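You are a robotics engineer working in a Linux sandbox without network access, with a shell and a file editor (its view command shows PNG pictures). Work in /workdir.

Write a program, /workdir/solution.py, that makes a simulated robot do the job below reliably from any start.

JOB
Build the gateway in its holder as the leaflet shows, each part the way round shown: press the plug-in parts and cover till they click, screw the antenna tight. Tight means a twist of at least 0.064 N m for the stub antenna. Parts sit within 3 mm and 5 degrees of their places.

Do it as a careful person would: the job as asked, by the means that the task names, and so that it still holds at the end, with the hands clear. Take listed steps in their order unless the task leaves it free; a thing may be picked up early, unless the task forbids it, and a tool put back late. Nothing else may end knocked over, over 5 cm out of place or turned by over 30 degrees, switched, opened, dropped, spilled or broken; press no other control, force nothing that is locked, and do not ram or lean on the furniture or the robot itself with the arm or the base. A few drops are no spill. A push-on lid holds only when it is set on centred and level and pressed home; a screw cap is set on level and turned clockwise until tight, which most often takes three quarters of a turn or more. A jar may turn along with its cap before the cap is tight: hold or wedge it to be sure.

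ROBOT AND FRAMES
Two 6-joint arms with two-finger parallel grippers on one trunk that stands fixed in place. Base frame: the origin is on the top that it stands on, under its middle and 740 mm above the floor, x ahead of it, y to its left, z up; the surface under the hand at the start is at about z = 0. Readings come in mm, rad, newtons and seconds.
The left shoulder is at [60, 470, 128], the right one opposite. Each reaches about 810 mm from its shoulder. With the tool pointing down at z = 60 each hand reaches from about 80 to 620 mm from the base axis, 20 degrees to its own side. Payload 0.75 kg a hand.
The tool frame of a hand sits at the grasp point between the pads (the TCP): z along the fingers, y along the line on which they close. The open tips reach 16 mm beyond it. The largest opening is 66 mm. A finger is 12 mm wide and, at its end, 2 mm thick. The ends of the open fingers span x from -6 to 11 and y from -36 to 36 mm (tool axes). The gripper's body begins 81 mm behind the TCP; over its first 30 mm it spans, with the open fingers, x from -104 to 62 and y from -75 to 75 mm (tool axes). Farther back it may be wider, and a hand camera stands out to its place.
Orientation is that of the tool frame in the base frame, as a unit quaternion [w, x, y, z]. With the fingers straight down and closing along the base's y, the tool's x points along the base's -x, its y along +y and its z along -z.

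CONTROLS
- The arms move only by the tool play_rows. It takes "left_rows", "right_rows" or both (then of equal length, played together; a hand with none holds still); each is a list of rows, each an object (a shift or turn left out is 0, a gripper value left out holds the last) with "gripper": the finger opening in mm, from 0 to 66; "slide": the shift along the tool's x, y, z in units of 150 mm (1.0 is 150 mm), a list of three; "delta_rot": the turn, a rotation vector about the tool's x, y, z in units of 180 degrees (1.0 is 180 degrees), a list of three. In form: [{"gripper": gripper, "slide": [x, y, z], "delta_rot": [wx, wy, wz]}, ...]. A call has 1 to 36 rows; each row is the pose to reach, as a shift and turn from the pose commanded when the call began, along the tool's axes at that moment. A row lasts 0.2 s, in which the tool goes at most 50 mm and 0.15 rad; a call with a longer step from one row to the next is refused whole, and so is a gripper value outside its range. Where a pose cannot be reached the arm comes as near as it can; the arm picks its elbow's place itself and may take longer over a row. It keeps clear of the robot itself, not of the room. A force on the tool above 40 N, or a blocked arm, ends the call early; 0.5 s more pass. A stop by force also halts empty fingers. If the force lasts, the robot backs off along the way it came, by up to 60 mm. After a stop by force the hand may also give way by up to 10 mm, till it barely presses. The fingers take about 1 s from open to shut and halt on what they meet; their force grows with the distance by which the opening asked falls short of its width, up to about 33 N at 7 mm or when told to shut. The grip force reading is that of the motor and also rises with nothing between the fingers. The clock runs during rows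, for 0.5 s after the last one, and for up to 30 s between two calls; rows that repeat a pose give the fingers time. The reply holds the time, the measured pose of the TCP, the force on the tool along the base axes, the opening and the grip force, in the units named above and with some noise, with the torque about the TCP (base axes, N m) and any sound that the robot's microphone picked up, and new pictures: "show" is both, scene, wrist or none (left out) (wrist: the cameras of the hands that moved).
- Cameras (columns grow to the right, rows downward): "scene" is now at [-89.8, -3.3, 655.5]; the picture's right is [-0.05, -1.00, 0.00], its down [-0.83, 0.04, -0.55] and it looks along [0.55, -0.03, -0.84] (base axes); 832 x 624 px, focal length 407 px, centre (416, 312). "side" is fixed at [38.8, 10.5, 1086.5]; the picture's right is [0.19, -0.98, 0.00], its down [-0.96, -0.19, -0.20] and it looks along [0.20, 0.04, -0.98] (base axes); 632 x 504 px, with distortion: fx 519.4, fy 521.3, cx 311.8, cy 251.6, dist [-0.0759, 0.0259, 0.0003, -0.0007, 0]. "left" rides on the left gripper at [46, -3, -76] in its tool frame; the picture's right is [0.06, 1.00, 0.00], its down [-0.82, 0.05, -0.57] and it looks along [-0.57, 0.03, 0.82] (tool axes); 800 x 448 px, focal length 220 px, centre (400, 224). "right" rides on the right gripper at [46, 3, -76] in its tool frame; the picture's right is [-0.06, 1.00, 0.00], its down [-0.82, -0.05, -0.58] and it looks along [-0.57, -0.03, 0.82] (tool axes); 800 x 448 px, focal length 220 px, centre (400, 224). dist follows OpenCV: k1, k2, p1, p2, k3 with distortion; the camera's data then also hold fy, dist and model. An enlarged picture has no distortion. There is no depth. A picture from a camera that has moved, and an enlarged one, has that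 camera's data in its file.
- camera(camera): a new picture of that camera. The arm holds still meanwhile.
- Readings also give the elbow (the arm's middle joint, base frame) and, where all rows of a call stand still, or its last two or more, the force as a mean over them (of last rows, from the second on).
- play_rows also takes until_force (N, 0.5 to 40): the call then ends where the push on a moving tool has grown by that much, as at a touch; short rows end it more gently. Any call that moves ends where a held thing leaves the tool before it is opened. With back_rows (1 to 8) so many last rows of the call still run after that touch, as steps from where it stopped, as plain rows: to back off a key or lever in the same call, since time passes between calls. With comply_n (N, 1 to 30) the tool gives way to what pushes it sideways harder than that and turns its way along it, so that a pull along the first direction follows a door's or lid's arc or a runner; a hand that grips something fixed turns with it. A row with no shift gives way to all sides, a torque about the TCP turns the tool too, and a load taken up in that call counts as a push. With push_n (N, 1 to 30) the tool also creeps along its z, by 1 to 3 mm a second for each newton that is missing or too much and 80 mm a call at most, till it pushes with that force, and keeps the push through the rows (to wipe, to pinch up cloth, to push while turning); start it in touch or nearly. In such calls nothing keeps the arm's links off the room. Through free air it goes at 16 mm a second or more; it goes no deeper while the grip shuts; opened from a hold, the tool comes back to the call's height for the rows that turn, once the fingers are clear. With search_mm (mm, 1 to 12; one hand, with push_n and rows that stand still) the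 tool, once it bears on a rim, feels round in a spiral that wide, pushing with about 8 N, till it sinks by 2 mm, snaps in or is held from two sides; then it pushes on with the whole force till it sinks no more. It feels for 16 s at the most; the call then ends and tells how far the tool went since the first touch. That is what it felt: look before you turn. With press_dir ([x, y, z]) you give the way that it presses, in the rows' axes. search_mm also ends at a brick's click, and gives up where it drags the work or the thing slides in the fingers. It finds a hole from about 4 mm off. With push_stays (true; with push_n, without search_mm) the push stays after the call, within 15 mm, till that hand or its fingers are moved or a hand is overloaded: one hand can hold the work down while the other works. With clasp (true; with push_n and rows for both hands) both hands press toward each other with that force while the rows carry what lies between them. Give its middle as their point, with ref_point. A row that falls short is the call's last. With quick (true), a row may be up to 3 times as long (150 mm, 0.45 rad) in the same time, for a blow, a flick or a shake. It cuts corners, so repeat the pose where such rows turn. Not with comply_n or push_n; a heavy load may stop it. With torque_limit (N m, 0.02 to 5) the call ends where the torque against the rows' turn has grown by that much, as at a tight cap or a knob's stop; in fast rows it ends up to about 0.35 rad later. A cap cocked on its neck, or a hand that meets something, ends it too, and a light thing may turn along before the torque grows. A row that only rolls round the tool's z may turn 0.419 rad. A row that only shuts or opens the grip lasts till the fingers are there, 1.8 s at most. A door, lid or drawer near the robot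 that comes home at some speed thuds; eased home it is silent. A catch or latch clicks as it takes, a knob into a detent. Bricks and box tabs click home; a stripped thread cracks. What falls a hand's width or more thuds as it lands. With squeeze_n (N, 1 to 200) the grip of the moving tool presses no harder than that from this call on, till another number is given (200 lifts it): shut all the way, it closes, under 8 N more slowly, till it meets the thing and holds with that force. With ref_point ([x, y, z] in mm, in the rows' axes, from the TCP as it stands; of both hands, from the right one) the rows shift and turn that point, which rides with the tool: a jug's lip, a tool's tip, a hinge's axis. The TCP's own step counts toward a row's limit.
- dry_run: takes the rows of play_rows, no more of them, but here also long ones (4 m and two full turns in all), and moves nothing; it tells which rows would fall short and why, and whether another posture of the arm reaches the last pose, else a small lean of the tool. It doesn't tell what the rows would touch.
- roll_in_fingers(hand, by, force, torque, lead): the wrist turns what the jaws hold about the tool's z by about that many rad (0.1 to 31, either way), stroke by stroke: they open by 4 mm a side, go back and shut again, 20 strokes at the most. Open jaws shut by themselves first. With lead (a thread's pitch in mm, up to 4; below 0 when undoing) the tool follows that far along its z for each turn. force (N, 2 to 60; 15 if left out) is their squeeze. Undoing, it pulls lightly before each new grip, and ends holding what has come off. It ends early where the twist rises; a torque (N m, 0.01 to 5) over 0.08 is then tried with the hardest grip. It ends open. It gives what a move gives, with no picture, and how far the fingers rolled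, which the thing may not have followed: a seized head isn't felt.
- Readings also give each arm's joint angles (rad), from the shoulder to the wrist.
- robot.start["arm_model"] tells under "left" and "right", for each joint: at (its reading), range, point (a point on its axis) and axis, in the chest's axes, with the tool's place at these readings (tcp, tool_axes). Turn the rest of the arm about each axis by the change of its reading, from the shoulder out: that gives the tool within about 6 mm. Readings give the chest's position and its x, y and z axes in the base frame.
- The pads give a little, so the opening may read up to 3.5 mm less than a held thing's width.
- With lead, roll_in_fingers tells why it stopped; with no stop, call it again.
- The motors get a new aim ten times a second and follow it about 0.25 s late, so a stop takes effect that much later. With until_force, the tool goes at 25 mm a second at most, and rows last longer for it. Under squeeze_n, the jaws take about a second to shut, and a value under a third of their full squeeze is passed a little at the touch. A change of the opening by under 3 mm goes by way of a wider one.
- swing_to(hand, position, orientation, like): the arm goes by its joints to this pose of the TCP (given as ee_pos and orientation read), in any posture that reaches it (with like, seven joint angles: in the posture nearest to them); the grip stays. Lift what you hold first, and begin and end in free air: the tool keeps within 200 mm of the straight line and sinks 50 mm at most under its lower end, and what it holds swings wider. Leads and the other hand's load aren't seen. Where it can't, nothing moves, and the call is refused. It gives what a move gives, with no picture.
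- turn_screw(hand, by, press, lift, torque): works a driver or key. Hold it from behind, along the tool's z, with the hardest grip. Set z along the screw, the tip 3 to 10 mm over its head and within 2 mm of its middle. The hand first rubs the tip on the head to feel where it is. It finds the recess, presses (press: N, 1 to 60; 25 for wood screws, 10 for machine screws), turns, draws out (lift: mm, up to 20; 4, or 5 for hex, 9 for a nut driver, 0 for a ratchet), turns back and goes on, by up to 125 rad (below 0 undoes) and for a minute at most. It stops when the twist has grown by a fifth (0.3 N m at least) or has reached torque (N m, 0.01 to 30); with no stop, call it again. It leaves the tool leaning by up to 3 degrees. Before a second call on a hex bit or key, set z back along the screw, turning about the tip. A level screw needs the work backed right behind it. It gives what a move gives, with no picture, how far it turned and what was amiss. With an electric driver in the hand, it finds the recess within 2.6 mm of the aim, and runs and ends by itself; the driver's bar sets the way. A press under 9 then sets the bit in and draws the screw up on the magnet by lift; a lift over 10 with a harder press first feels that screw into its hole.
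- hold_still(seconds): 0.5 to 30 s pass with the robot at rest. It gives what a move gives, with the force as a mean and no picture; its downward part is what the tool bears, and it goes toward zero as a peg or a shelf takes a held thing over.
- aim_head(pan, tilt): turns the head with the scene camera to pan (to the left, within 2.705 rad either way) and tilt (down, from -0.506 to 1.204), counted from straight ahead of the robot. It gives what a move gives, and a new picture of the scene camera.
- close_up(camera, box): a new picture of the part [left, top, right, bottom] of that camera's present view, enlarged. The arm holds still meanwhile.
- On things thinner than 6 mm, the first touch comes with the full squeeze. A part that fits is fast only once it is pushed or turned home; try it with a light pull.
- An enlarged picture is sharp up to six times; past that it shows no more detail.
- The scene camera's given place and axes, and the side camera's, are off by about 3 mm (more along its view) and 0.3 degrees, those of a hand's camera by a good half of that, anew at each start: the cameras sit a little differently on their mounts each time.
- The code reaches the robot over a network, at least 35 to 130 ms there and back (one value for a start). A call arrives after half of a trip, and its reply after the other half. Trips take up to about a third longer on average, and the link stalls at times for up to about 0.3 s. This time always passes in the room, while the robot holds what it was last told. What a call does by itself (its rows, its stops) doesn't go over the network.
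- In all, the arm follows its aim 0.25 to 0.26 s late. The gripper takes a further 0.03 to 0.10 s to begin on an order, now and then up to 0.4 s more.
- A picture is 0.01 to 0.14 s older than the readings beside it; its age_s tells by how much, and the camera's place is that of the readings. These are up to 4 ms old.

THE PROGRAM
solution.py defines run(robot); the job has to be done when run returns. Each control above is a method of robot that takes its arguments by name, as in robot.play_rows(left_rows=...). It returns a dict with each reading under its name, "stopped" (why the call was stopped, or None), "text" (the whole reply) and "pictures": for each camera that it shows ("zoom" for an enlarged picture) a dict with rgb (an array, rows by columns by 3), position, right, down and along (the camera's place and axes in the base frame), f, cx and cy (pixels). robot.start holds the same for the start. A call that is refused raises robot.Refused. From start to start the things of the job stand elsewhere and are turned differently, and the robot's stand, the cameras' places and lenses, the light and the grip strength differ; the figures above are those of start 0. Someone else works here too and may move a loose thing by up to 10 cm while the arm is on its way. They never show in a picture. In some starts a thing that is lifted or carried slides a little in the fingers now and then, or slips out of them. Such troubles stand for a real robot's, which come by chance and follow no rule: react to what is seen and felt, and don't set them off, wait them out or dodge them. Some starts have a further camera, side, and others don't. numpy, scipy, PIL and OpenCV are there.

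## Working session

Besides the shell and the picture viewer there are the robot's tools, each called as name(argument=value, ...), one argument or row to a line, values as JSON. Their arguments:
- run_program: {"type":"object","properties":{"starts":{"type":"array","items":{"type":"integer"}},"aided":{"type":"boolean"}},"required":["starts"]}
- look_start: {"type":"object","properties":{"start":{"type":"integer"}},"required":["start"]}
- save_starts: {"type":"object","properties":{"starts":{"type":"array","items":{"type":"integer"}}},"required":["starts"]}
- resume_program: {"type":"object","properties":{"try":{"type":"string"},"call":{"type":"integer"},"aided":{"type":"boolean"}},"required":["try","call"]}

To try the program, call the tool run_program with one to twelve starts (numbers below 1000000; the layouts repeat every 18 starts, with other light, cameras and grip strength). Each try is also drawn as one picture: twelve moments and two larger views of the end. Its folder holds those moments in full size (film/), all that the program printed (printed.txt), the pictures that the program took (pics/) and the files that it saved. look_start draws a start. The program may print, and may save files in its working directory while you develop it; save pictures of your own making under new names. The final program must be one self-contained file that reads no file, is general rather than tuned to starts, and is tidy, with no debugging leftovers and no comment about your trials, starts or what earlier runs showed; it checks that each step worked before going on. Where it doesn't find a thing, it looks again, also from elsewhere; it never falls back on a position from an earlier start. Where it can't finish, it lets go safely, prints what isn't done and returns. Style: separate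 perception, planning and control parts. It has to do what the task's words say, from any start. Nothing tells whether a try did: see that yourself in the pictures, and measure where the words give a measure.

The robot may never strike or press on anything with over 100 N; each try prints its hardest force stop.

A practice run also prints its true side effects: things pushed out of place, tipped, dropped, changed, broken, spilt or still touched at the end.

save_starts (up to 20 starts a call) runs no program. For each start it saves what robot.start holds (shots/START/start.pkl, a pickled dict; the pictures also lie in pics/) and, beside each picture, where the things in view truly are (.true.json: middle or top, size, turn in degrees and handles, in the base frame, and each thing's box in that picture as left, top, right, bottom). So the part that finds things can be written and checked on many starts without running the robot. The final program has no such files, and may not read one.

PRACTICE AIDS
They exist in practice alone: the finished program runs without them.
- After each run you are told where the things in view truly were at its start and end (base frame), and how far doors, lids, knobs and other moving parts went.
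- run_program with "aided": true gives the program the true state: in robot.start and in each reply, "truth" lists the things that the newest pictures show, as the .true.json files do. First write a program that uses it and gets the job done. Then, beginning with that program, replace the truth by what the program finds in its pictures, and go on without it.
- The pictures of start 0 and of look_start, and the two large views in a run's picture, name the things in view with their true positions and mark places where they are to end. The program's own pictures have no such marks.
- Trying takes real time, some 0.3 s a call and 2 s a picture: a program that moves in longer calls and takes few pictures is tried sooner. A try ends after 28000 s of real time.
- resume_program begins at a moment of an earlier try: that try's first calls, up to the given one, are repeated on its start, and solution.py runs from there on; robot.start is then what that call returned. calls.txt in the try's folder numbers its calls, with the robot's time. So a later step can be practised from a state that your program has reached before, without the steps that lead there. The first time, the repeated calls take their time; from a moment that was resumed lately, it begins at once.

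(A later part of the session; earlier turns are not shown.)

run_program(
  starts=[2040,2041,2042,2043,2044,2045,2046,2047,2048,2049,2050,2051],
)

```text
start 2040: the program ran to its end; ended at 647 s after 434 calls; force stops 0; side effects: none; picture: runs/063_start2040/film.png
truly, at the start (base frame, mm): main board middle [178.0, 285.0, 16.0], turned 75.0 degrees; radio module middle [477.0, -143.0, 7.0], turned -97.0 degrees; input module middle [431.0, -377.0, 15.0], turned 146.0 degrees; relay middle [58.0, -340.0, 8.0], turned -16.0 degrees; relay middle [303.0, -166.0, 12.0], turned 79.0 degrees; backup cell middle [425.0, -165.0, 7.0], turned 155.0 degrees; gateway cover middle [336.0, 205.0, 19.0], turned -3.0 degrees; signal terminal middle [277.0, -216.0, 13.0], turned -122.0 degrees; power terminal middle [238.0, -156.0, 13.0], turned -68.0 degrees; stub antenna middle [426.0, -436.0, 35.0], turned -88.0 degrees; gateway housing middle [329.0, -50.0, 16.0], turned -90.0 degrees; kitting mat middle [348.0, -364.0, 8.0], turned -88.0 degrees; gateway leaflet middle [646.0, -59.0, 133.0], turned -101.0 degrees
truly, at the end (base frame, mm): main board middle [330.0, -50.0, 33.0], turned -91.0 degrees; radio module middle [327.0, -3.0, 27.0], turned -91.0 degrees; input module middle [326.0, -97.0, 27.0], turned -91.0 degrees; relay middle [359.0, -78.0, 28.0], turned 89.0 degrees; relay middle [359.0, -42.0, 28.0], turned 89.0 degrees; backup cell middle [359.0, -5.0, 27.0], turned -91.0 degrees; gateway cover middle [330.0, -50.0, 35.0], turned -90.0 degrees; signal terminal middle [299.0, -9.0, 33.0], turned -90.0 degrees; power terminal middle [299.0, -79.0, 33.0], turned -91.0 degrees; stub antenna middle [361.0, -111.0, 70.0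], turned -171.0 degrees; kitting mat middle [348.0, -364.0, 8.0], turned -88.0 degrees
The gateway is built.

start 2041: the program ran to its end; ended at 946 s after 1028 calls; force stops 0; side effects: none; picture: runs/063_start2041/film.png
truly, at the start (base frame, mm): main board middle [111.0, 204.0, 16.0], turned -41.0 degrees; radio module middle [129.0, -96.0, 7.0], turned -142.0 degrees; input module middle [253.0, -130.0, 11.0], turned 51.0 degrees; relay middle [249.0, 45.0, 7.0], turned 107.0 degrees; relay middle [225.0, -344.0, 8.0], turned 45.0 degrees; backup cell middle [489.0, -313.0, 11.0], turned 5.0 degrees; gateway cover middle [399.0, 411.0, 19.0], turned -126.0 degrees; signal terminal middle [497.0, -261.0, 6.0], turned -179.0 degrees; power terminal middle [472.0, -109.0, 19.0], turned -117.0 degrees; stub antenna middle [450.0, -290.0, 35.0], turned -90.0 degrees; kitting mat middle [375.0, -215.0, 8.0], turned -90.0 degrees; gateway housing middle [329.0, 50.0, 16.0], turned -90.0 degrees; gateway leaflet middle [647.0, -11.0, 133.0], turned -81.0 degrees
truly, at the end (base frame, mm): main board middle [330.0, 49.0, 33.0], turned -90.0 degrees; radio module middle [327.0, 96.0, 27.0], turned -91.0 degrees; input module middle [326.0, 2.0, 27.0], turned -90.0 degrees; relay middle [359.0, 57.0, 28.0], turned 89.0 degrees; relay middle [359.0, 21.0, 28.0], turned -90.0 degrees; backup cell middle [359.0, 94.0, 27.0], turned -90.0 degrees; gateway cover middle [330.0, 50.0, 35.0], turned -90.0 degrees; signal terminal middle [299.0, 90.0, 33.0], turned -90.0 degrees; power terminal middle [299.0, 20.0, 33.0], turned -91.0 degrees; stub antenna middle [361.0, -12.0, 70.0], turned 41.0 degrees; kitting mat middle [374.0, -215.0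, 8.0], turned -90.0 degrees
Setback with the main board: the left arm was stopped: stopped in row 9 (left hand): the held thing left the tool; the commanded pose is now the measured one
Setback with the backup cell: it does not click
The gateway is built.

start 2042: the program ran to its end; ended at 886 s after 773 calls; force stops 0; side effects: none; picture: runs/063_start2042/film.png
truly, at the start (base frame, mm): main board middle [200.0, 236.0, 16.0], turned 104.0 degrees; radio module middle [580.0, -203.0, 7.0], turned 7.0 degrees; input module middle [447.0, -118.0, 11.0], turned -156.0 degrees; relay middle [258.0, -210.0, 14.0], turned -68.0 degrees; relay middle [124.0, -98.0, 8.0], turned 86.0 degrees; backup cell middle [616.0, -311.0, 7.0], turned -112.0 degrees; gateway cover middle [413.0, 297.0, 19.0], turned 74.0 degrees; signal terminal middle [516.0, -117.0, 13.0], turned -152.0 degrees; power terminal middle [327.0, -267.0, 19.0], turned -120.0 degrees; stub antenna middle [426.0, -307.0, 35.0], turned -82.0 degrees; gateway housing middle [329.0, 50.0, 16.0], turned -90.0 degrees; gateway leaflet middle [655.0, 110.0, 133.0], turned -91.0 degrees
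truly, at the end (base frame, mm): main board middle [330.0, 50.0, 33.0], turned -91.0 degrees; radio module middle [327.0, 97.0, 27.0], turned -90.0 degrees; input module middle [326.0, 3.0, 27.0], turned -91.0 degrees; relay middle [359.0, 58.0, 28.0], turned 90.0 degrees; relay middle [359.0, 22.0, 28.0], turned -90.0 degrees; backup cell middle [360.0, 95.0, 28.0], turned -91.0 degrees; gateway cover middle [330.0, 50.0, 35.0], turned -90.0 degrees; signal terminal middle [300.0, 91.0, 33.0], turned 90.0 degrees; power terminal middle [299.0, 21.0, 33.0], turned -90.0 degrees; stub antenna middle [362.0, -11.0, 70.0], turned 133.0 degrees; kitting mat middle [342.0, -242.0, 8.0], turned -82.0 degrees
Setback with the backup cell: it does not click
The gateway is built.

start 2043: the program ran to its end; ended at 743 s after 604 calls; force stops 0; side effects: none; picture: runs/063_start2043/film.png
truly, at the start (base frame, mm): main board middle [132.0, 147.0, 16.0], turned -71.0 degrees; radio module middle [460.0, -156.0, 11.0], turned 15.0 degrees; input module middle [512.0, -268.0, 7.0], turned 39.0 degrees; relay middle [390.0, -225.0, 15.0], turned -150.0 degrees; relay middle [431.0, 179.0, 8.0], turned 75.0 degrees; backup cell middle [475.0, 26.0, 7.0], turned 94.0 degrees; gateway cover middle [408.0, 305.0, 19.0], turned -92.0 degrees; signal terminal middle [321.0, -263.0, 19.0], turned -92.0 degrees; power terminal middle [439.0, -12.0, 13.0], turned -49.0 degrees; stub antenna middle [404.0, -315.0, 35.0], turned -93.0 degrees; gateway housing middle [329.0, 50.0, 16.0], turned -90.0 degrees; kitting mat middle [334.0, -235.0, 8.0], turned -93.0 degrees; gateway leaflet middle [664.0, -4.0, 133.0], turned -99.0 degrees
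truly, at the end (base frame, mm): main board middle [331.0, 51.0, 33.0], turned -90.0 degrees; radio module middle [327.0, 98.0, 27.0], turned -90.0 degrees; input module middle [327.0, 4.0, 27.0], turned -90.0 degrees; relay middle [360.0, 59.0, 28.0], turned 91.0 degrees; relay middle [360.0, 23.0, 28.0], turned 90.0 degrees; backup cell middle [360.0, 95.0, 27.0], turned -90.0 degrees; gateway cover middle [330.0, 50.0, 35.0], turned -90.0 degrees; signal terminal middle [300.0, 91.0, 33.0], turned 90.0 degrees; power terminal middle [300.0, 21.0, 33.0], turned -90.0 degrees; stub antenna middle [363.0, -10.0, 70.0], turned 31.0 degrees; kitting mat middle [334.0, -235.0, 8.0], turned -93.0 degrees
The gateway is built.

start 2044: the program ran to its end; ended at 829 s after 850 calls; force stops 0; side effects: none; picture: runs/063_start2044/film.png
truly, at the start (base frame, mm): main board middle [194.0, 277.0, 16.0], turned -161.0 degrees; radio module middle [609.0, -303.0, 7.0], turned 33.0 degrees; input module middle [356.0, -283.0, 13.0], turned -101.0 degrees; relay middle [226.0, -373.0, 8.0], turned 59.0 degrees; relay middle [424.0, 16.0, 8.0], turned 0.0 degrees; backup cell middle [509.0, -44.0, 7.0], turned 22.0 degrees; gateway cover middle [412.0, 298.0, 19.0], turned 70.0 degrees; signal terminal middle [162.0, -4.0, 13.0], turned 44.0 degrees; power terminal middle [325.0, -70.0, 8.0], turned 105.0 degrees; stub antenna middle [415.0, -295.0, 35.0], turned -90.0 degrees; gateway housing middle [329.0, 50.0, 16.0], turned -90.0 degrees; kitting mat middle [340.0, -220.0, 8.0], turned -90.0 degrees; gateway leaflet middle [663.0, 34.0, 133.0], turned -91.0 degrees
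truly, at the end (base frame, mm): main board middle [330.0, 50.0, 33.0], turned -91.0 degrees; radio module middle [327.0, 97.0, 27.0], turned -91.0 degrees; input module middle [326.0, 3.0, 27.0], turned -90.0 degrees; relay middle [359.0, 58.0, 28.0], turned -91.0 degrees; relay middle [359.0, 22.0, 28.0], turned 89.0 degrees; backup cell middle [360.0, 95.0, 28.0], turned -91.0 degrees; gateway cover middle [330.0, 50.0, 35.0], turned -90.0 degrees; signal terminal middle [299.0, 91.0, 33.0], turned 90.0 degrees; power terminal middle [299.0, 21.0, 33.0], turned -91.0 degrees; stub antenna middle [361.0, -11.0, 70.0], turned -131.0 degrees; kitting mat middle [339.0, -221.0, 8.0], turned -90.0 degrees
The gateway is built.

start 2045: the program ran to its end; ended at 717 s after 670 calls; force stops 0; side effects: none; picture: runs/063_start2045/film.png
truly, at the start (base frame, mm): main board middle [83.0, 231.0, 16.0], turned -139.0 degrees; radio module middle [27.0, -103.0, 7.0], turned 132.0 degrees; input module middle [338.0, -367.0, 7.0], turned -98.0 degrees; relay middle [494.0, -240.0, 8.0], turned -87.0 degrees; relay middle [271.0, -344.0, 8.0], turned -162.0 degrees; backup cell middle [427.0, 12.0, 7.0], turned 144.0 degrees; gateway cover middle [367.0, 408.0, 19.0], turned -123.0 degrees; signal terminal middle [429.0, -50.0, 13.0], turned 3.0 degrees; power terminal middle [230.0, -116.0, 19.0], turned 97.0 degrees; stub antenna middle [348.0, -228.0, 35.0], turned -92.0 degrees; gateway housing middle [279.0, 100.0, 16.0], turned -90.0 degrees; kitting mat middle [275.0, -151.0, 8.0], turned -92.0 degrees; gateway leaflet middle [605.0, 43.0, 133.0], turned -88.0 degrees
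truly, at the end (base frame, mm): main board middle [281.0, 99.0, 33.0], turned -90.0 degrees; radio module middle [277.0, 146.0, 27.0], turned -90.0 degrees; input module middle [277.0, 52.0, 27.0], turned -90.0 degrees; relay middle [310.0, 107.0, 28.0], turned -89.0 degrees; relay middle [310.0, 71.0, 28.0], turned 91.0 degrees; backup cell middle [310.0, 144.0, 27.0], turned -90.0 degrees; gateway cover middle [280.0, 100.0, 35.0], turned -90.0 degrees; signal terminal middle [250.0, 139.0, 33.0], turned -90.0 degrees; power terminal middle [250.0, 69.0, 33.0], turned 90.0 degrees; stub antenna middle [313.0, 38.0, 70.0], turned -132.0 degrees
Setback with the relay: it is not where it was
The gateway is built.

start 2046: the program ran to its end; ended at 609 s after 496 calls; force stops 0; side effects: none; picture: runs/063_start2046/film.png
truly, at the start (base frame, mm): main board middle [74.0, 167.0, 16.0], turned 135.0 degrees; radio module middle [214.0, -111.0, 13.0], turned 107.0 degrees; input module middle [44.0, -287.0, 7.0], turned 56.0 degrees; relay middle [313.0, -384.0, 8.0], turned -90.0 degrees; relay middle [420.0, 22.0, 8.0], turned -100.0 degrees; backup cell middle [434.0, 140.0, 7.0], turned -40.0 degrees; gateway cover middle [359.0, 322.0, 19.0], turned 98.0 degrees; signal terminal middle [330.0, -199.0, 19.0], turned 171.0 degrees; power terminal middle [458.0, -96.0, 13.0], turned -118.0 degrees; stub antenna middle [365.0, -295.0, 35.0], turned -90.0 degrees; gateway housing middle [279.0, 50.0, 16.0], turned -90.0 degrees; kitting mat middle [290.0, -220.0, 8.0], turned -90.0 degrees; gateway leaflet middle [606.0, 161.0, 133.0], turned -81.0 degrees
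truly, at the end (base frame, mm): main board middle [280.0, 50.0, 33.0], turned -91.0 degrees; radio module middle [277.0, 97.0, 27.0], turned -90.0 degrees; input module middle [276.0, 3.0, 27.0], turned -90.0 degrees; relay middle [309.0, 58.0, 28.0], turned 89.0 degrees; relay middle [309.0, 22.0, 28.0], turned 89.0 degrees; backup cell middle [309.0, 95.0, 27.0], turned -91.0 degrees; gateway cover middle [280.0, 50.0, 35.0], turned -90.0 degrees; signal terminal middle [249.0, 90.0, 33.0], turned -91.0 degrees; power terminal middle [249.0, 20.0, 33.0], turned -91.0 degrees; stub antenna middle [311.0, -11.0, 70.0], turned 29.0 degrees; kitting mat middle [290.0, -220.0, 8.0], turned -90.0 degrees
The gateway is built.

start 2047: the program ran to its end; ended at 720 s after 576 calls; force stops 0; side effects: none; picture: runs/063_start2047/film.png
truly, at the start (base frame, mm): main board middle [237.0, 281.0, 16.0], turned 123.0 degrees; radio module middle [215.0, -274.0, 13.0], turned 51.0 degrees; input module middle [225.0, -501.0, 7.0], turned -124.0 degrees; relay middle [163.0, -211.0, 7.0], turned 106.0 degrees; relay middle [445.0, 45.0, 8.0], turned 154.0 degrees; backup cell middle [230.0, -368.0, 13.0], turned -96.0 degrees; gateway cover middle [408.0, 154.0, 19.0], turned -85.0 degrees; signal terminal middle [309.0, -316.0, 19.0], turned -14.0 degrees; power terminal middle [453.0, -124.0, 13.0], turned 174.0 degrees; stub antenna middle [335.0, -379.0, 35.0], turned -97.0 degrees; gateway housing middle [329.0, -50.0, 16.0], turned -90.0 degrees; kitting mat middle [271.0, -295.0, 8.0], turned -97.0 degrees; gateway leaflet middle [671.0, 19.0, 133.0], turned -84.0 degrees
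truly, at the end (base frame, mm): main board middle [331.0, -49.0, 33.0], turned -90.0 degrees; radio module middle [327.0, -2.0, 27.0], turned -90.0 degrees; input module middle [327.0, -96.0, 27.0], turned -90.0 degrees; relay middle [360.0, -41.0, 28.0], turned 90.0 degrees; relay middle [360.0, -77.0, 28.0], turned 90.0 degrees; backup cell middle [360.0, -5.0, 27.0], turned -90.0 degrees; gateway cover middle [330.0, -50.0, 35.0], turned -90.0 degrees; signal terminal middle [300.0, -9.0, 33.0], turned 90.0 degrees; power terminal middle [300.0, -79.0, 33.0], turned 90.0 degrees; stub antenna middle [363.0, -110.0, 70.0], turned 117.0 degrees; kitting mat middle [271.0, -294.0, 8.0], turned -97.0 degrees
The gateway is built.

start 2048: the program ran to its end; ended at 1050 s after 901 calls; force stops 0; side effects: none; picture: runs/063_start2048/film.png
truly, at the start (base frame, mm): main board middle [298.0, 173.0, 16.0], turned -179.0 degrees; radio module middle [471.0, -78.0, 7.0], turned -29.0 degrees; input module middle [163.0, -252.0, 10.0], turned 129.0 degrees; relay middle [454.0, -475.0, 8.0], turned -170.0 degrees; relay middle [621.0, -320.0, 8.0], turned -51.0 degrees; backup cell middle [503.0, 77.0, 7.0], turned 100.0 degrees; gateway cover middle [384.0, 330.0, 19.0], turned 8.0 degrees; signal terminal middle [319.0, -382.0, 19.0], turned -117.0 degrees; power terminal middle [154.0, -79.0, 13.0], turned 42.0 degrees; stub antenna middle [353.0, -408.0, 35.0], turned -94.0 degrees; gateway housing middle [329.0, -50.0, 16.0], turned -90.0 degrees; kitting mat middle [284.0, -327.0, 8.0], turned -94.0 degrees; gateway leaflet middle [665.0, 14.0, 133.0], turned -87.0 degrees
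truly, at the end (base frame, mm): main board middle [330.0, -50.0, 33.0], turned -91.0 degrees; radio module middle [327.0, -3.0, 27.0], turned -90.0 degrees; input module middle [326.0, -97.0, 27.0], turned -91.0 degrees; relay middle [359.0, -42.0, 28.0], turned -91.0 degrees; relay middle [359.0, -78.0, 28.0], turned -91.0 degrees; backup cell middle [359.0, -5.0, 27.0], turned -91.0 degrees; gateway cover middle [330.0, -50.0, 35.0], turned -90.0 degrees; signal terminal middle [299.0, -10.0, 33.0], turned -91.0 degrees; power terminal middle [299.0, -80.0, 33.0], turned 89.0 degrees; stub antenna middle [361.0, -111.0, 70.0], turned -178.0 degrees; kitting mat middle [283.0, -328.0, 8.0], turned -95.0 degrees
Setback with the backup cell: it does not click
Setback with the backup cell: it does not click
The gateway is built.

start 2049: the program ran to its end; ended at 657 s after 889 calls; force stops 0; side effects: none; picture: runs/063_start2049/film.png
truly, at the start (base frame, mm): main board middle [67.0, 207.0, 16.0], turned 175.0 degrees; radio module middle [253.0, -423.0, 11.0], turned -45.0 degrees; input module middle [364.0, 6.0, 7.0], turned 80.0 degrees; relay middle [98.0, -85.0, 8.0], turned 35.0 degrees; relay middle [32.0, -258.0, 8.0], turned 130.0 degrees; backup cell middle [73.0, -15.0, 7.0], turned 104.0 degrees; gateway cover middle [274.0, 307.0, 19.0], turned -180.0 degrees; signal terminal middle [323.0, -133.0, 13.0], turned 114.0 degrees; power terminal middle [169.0, -175.0, 6.0], turned 175.0 degrees; stub antenna middle [306.0, -368.0, 35.0], turned -83.0 degrees; gateway leaflet middle [533.0, -97.0, 133.0], turned -100.0 degrees; gateway housing middle [229.0, 0.0, 16.0], turned -90.0 degrees; kitting mat middle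 [223.0, -302.0, 8.0], turned -83.0 degrees
truly, at the end (base frame, mm): main board middle [231.0, 1.0, 33.0], turned -90.0 degrees; radio module middle [227.0, 48.0, 27.0], turned -90.0 degrees; input module middle [227.0, -46.0, 27.0], turned -90.0 degrees; relay middle [260.0, -27.0, 28.0], turned 90.0 degrees; relay middle [260.0, 9.0, 28.0], turned 90.0 degrees; backup cell middle [260.0, 45.0, 27.0], turned -90.0 degrees; gateway cover middle [230.0, 0.0, 35.0], turned -90.0 degrees; signal terminal middle [200.0, 41.0, 33.0], turned -90.0 degrees; power terminal middle [200.0, -29.0, 33.0], turned -90.0 degrees; stub antenna middle [263.0, -60.0, 70.0], turned 42.0 degrees; kitting mat middle [223.0, -302.0, 8.0], turned -83.0 degrees
The gateway is built.

start 2050: the program ran to its end; ended at 675 s after 633 calls; force stops 0; side effects: none; picture: runs/063_start2050/film.png
truly, at the start (base frame, mm): main board middle [56.0, 297.0, 16.0], turned -130.0 degrees; radio module middle [167.0, -192.0, 13.0], turned 177.0 degrees; input module middle [336.0, -400.0, 10.0], turned 52.0 degrees; relay middle [391.0, 103.0, 8.0], turned 86.0 degrees; relay middle [16.0, -119.0, 8.0], turned -40.0 degrees; backup cell middle [443.0, -270.0, 7.0], turned -166.0 degrees; gateway cover middle [227.0, 279.0, 19.0], turned 108.0 degrees; signal terminal middle [376.0, 57.0, 13.0], turned 108.0 degrees; power terminal middle [411.0, -211.0, 13.0], turned 106.0 degrees; stub antenna middle [318.0, -343.0, 35.0], turned -93.0 degrees; gateway housing middle [229.0, 50.0, 16.0], turned -90.0 degrees; gateway leaflet middle [553.0, 2.0, 133.0], turned -89.0 degrees; kitting mat middle [248.0, -263.0, 8.0], turned -93.0 degrees
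truly, at the end (base frame, mm): main board middle [230.0, 50.0, 33.0], turned -91.0 degrees; radio module middle [227.0, 97.0, 27.0], turned -91.0 degrees; input module middle [226.0, 3.0, 27.0], turned -91.0 degrees; relay middle [259.0, 57.0, 28.0], turned -91.0 degrees; relay middle [259.0, 21.0, 28.0], turned 90.0 degrees; backup cell middle [259.0, 94.0, 27.0], turned -91.0 degrees; gateway cover middle [230.0, 50.0, 35.0], turned -90.0 degrees; signal terminal middle [199.0, 90.0, 33.0], turned 89.0 degrees; power terminal middle [199.0, 20.0, 33.0], turned 89.0 degrees; stub antenna middle [261.0, -12.0, 70.0], turned 40.0 degrees; kitting mat middle [248.0, -264.0, 8.0], turned -93.0 degrees
The gateway is built.

start 2051: the program ran to its end; ended at 694 s after 615 calls; force stops 0; side effects: none; picture: runs/063_start2051/film.png
truly, at the start (base frame, mm): main board middle [119.0, 158.0, 16.0], turned -81.0 degrees; radio module middle [344.0, -394.0, 13.0], turned 161.0 degrees; input module middle [494.0, -318.0, 7.0], turned 28.0 degrees; relay middle [67.0, -242.0, 8.0], turned -135.0 degrees; relay middle [109.0, -84.0, 8.0], turned 24.0 degrees; backup cell middle [414.0, -470.0, 7.0], turned 154.0 degrees; gateway cover middle [383.0, 267.0, 19.0], turned -75.0 degrees; signal terminal middle [409.0, -290.0, 19.0], turned 179.0 degrees; power terminal middle [458.0, -308.0, 6.0], turned 105.0 degrees; stub antenna middle [394.0, -390.0, 35.0], turned -98.0 degrees; gateway housing middle [329.0, -50.0, 16.0], turned -90.0 degrees; kitting mat middle [330.0, -305.0, 8.0], turned -98.0 degrees; gateway leaflet middle [612.0, 25.0, 133.0], turned -100.0 degrees
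truly, at the end (base frame, mm): main board middle [331.0, -49.0, 33.0], turned -90.0 degrees; radio module middle [327.0, -2.0, 27.0], turned -90.0 degrees; input module middle [327.0, -96.0, 27.0], turned -90.0 degrees; relay middle [360.0, -42.0, 28.0], turned 90.0 degrees; relay middle [359.0, -78.0, 28.0], turned -90.0 degrees; backup cell middle [360.0, -5.0, 27.0], turned -90.0 degrees; gateway cover middle [330.0, -50.0, 35.0], turned -90.0 degrees; signal terminal middle [300.0, -9.0, 33.0], turned 89.0 degrees; power terminal middle [299.0, -79.0, 33.0], turned 90.0 degrees; stub antenna middle [362.0, -111.0, 70.0], turned 167.0 degrees; kitting mat middle [330.0, -305.0, 8.0], turned -98.0 degrees
The gateway is built.
```

View /workdir/runs/063_start2041/film.png

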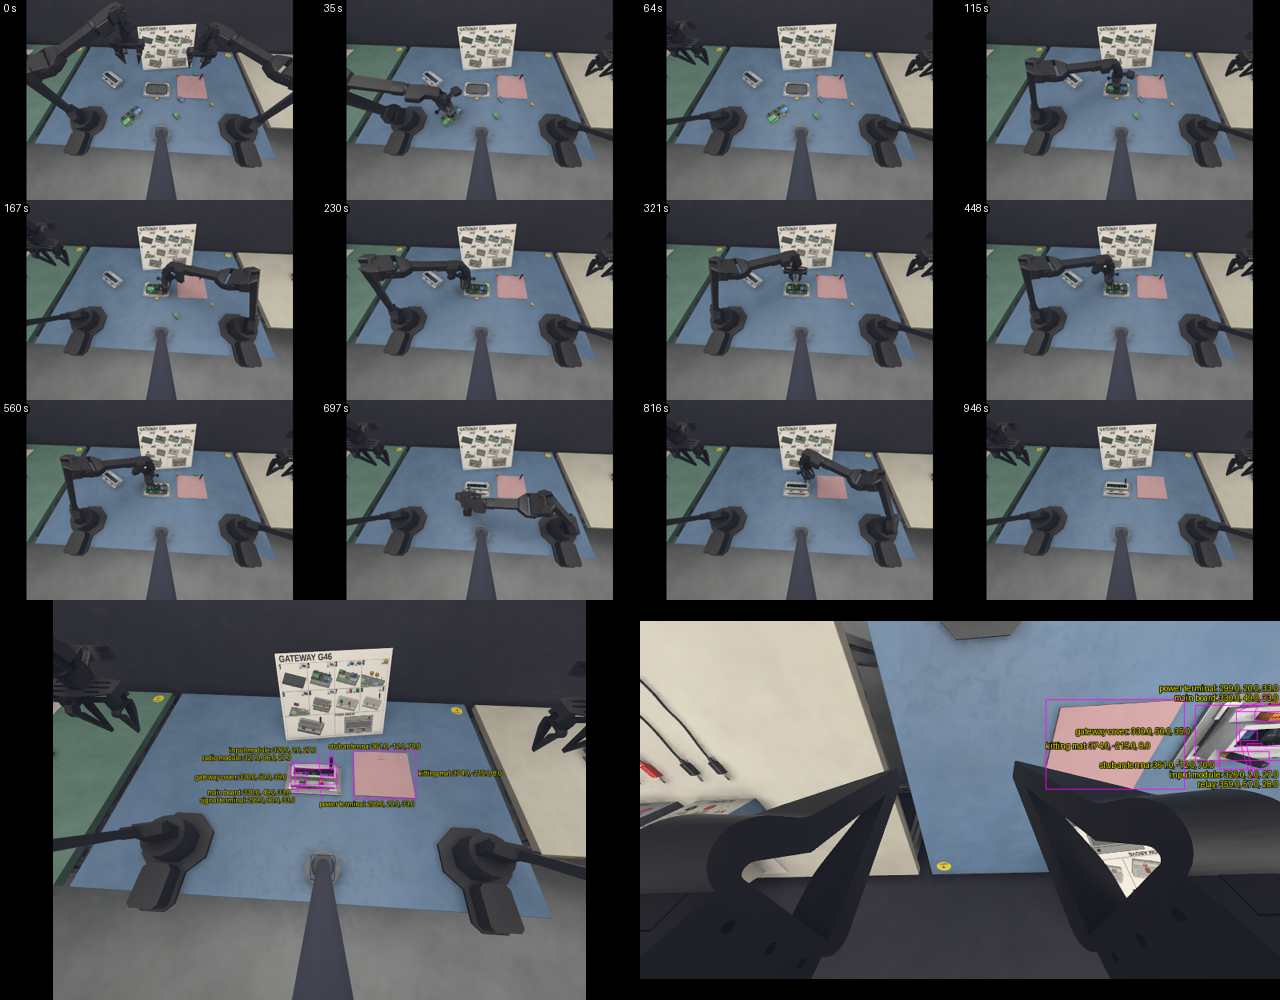

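```bash
cd /workdir; md5sum solution.py runs/063_start2041/solution.py; grep -a -h Setback runs/063_*/printed.txt | cut -c1-70 | sort | uniq -c; tail -4 solution.py
```

```text
30baae038ae8b49af99fee63726f1b9d  solution.py
30baae038ae8b49af99fee63726f1b9d  runs/063_start2041/solution.py
      4 Setback with the backup cell: it does not click
      1 Setback with the main board: the left arm was stopped: stopped in row 
      1 Setback with the relay: it is not where it was


def run(robot):
    Job(robot).do()
```

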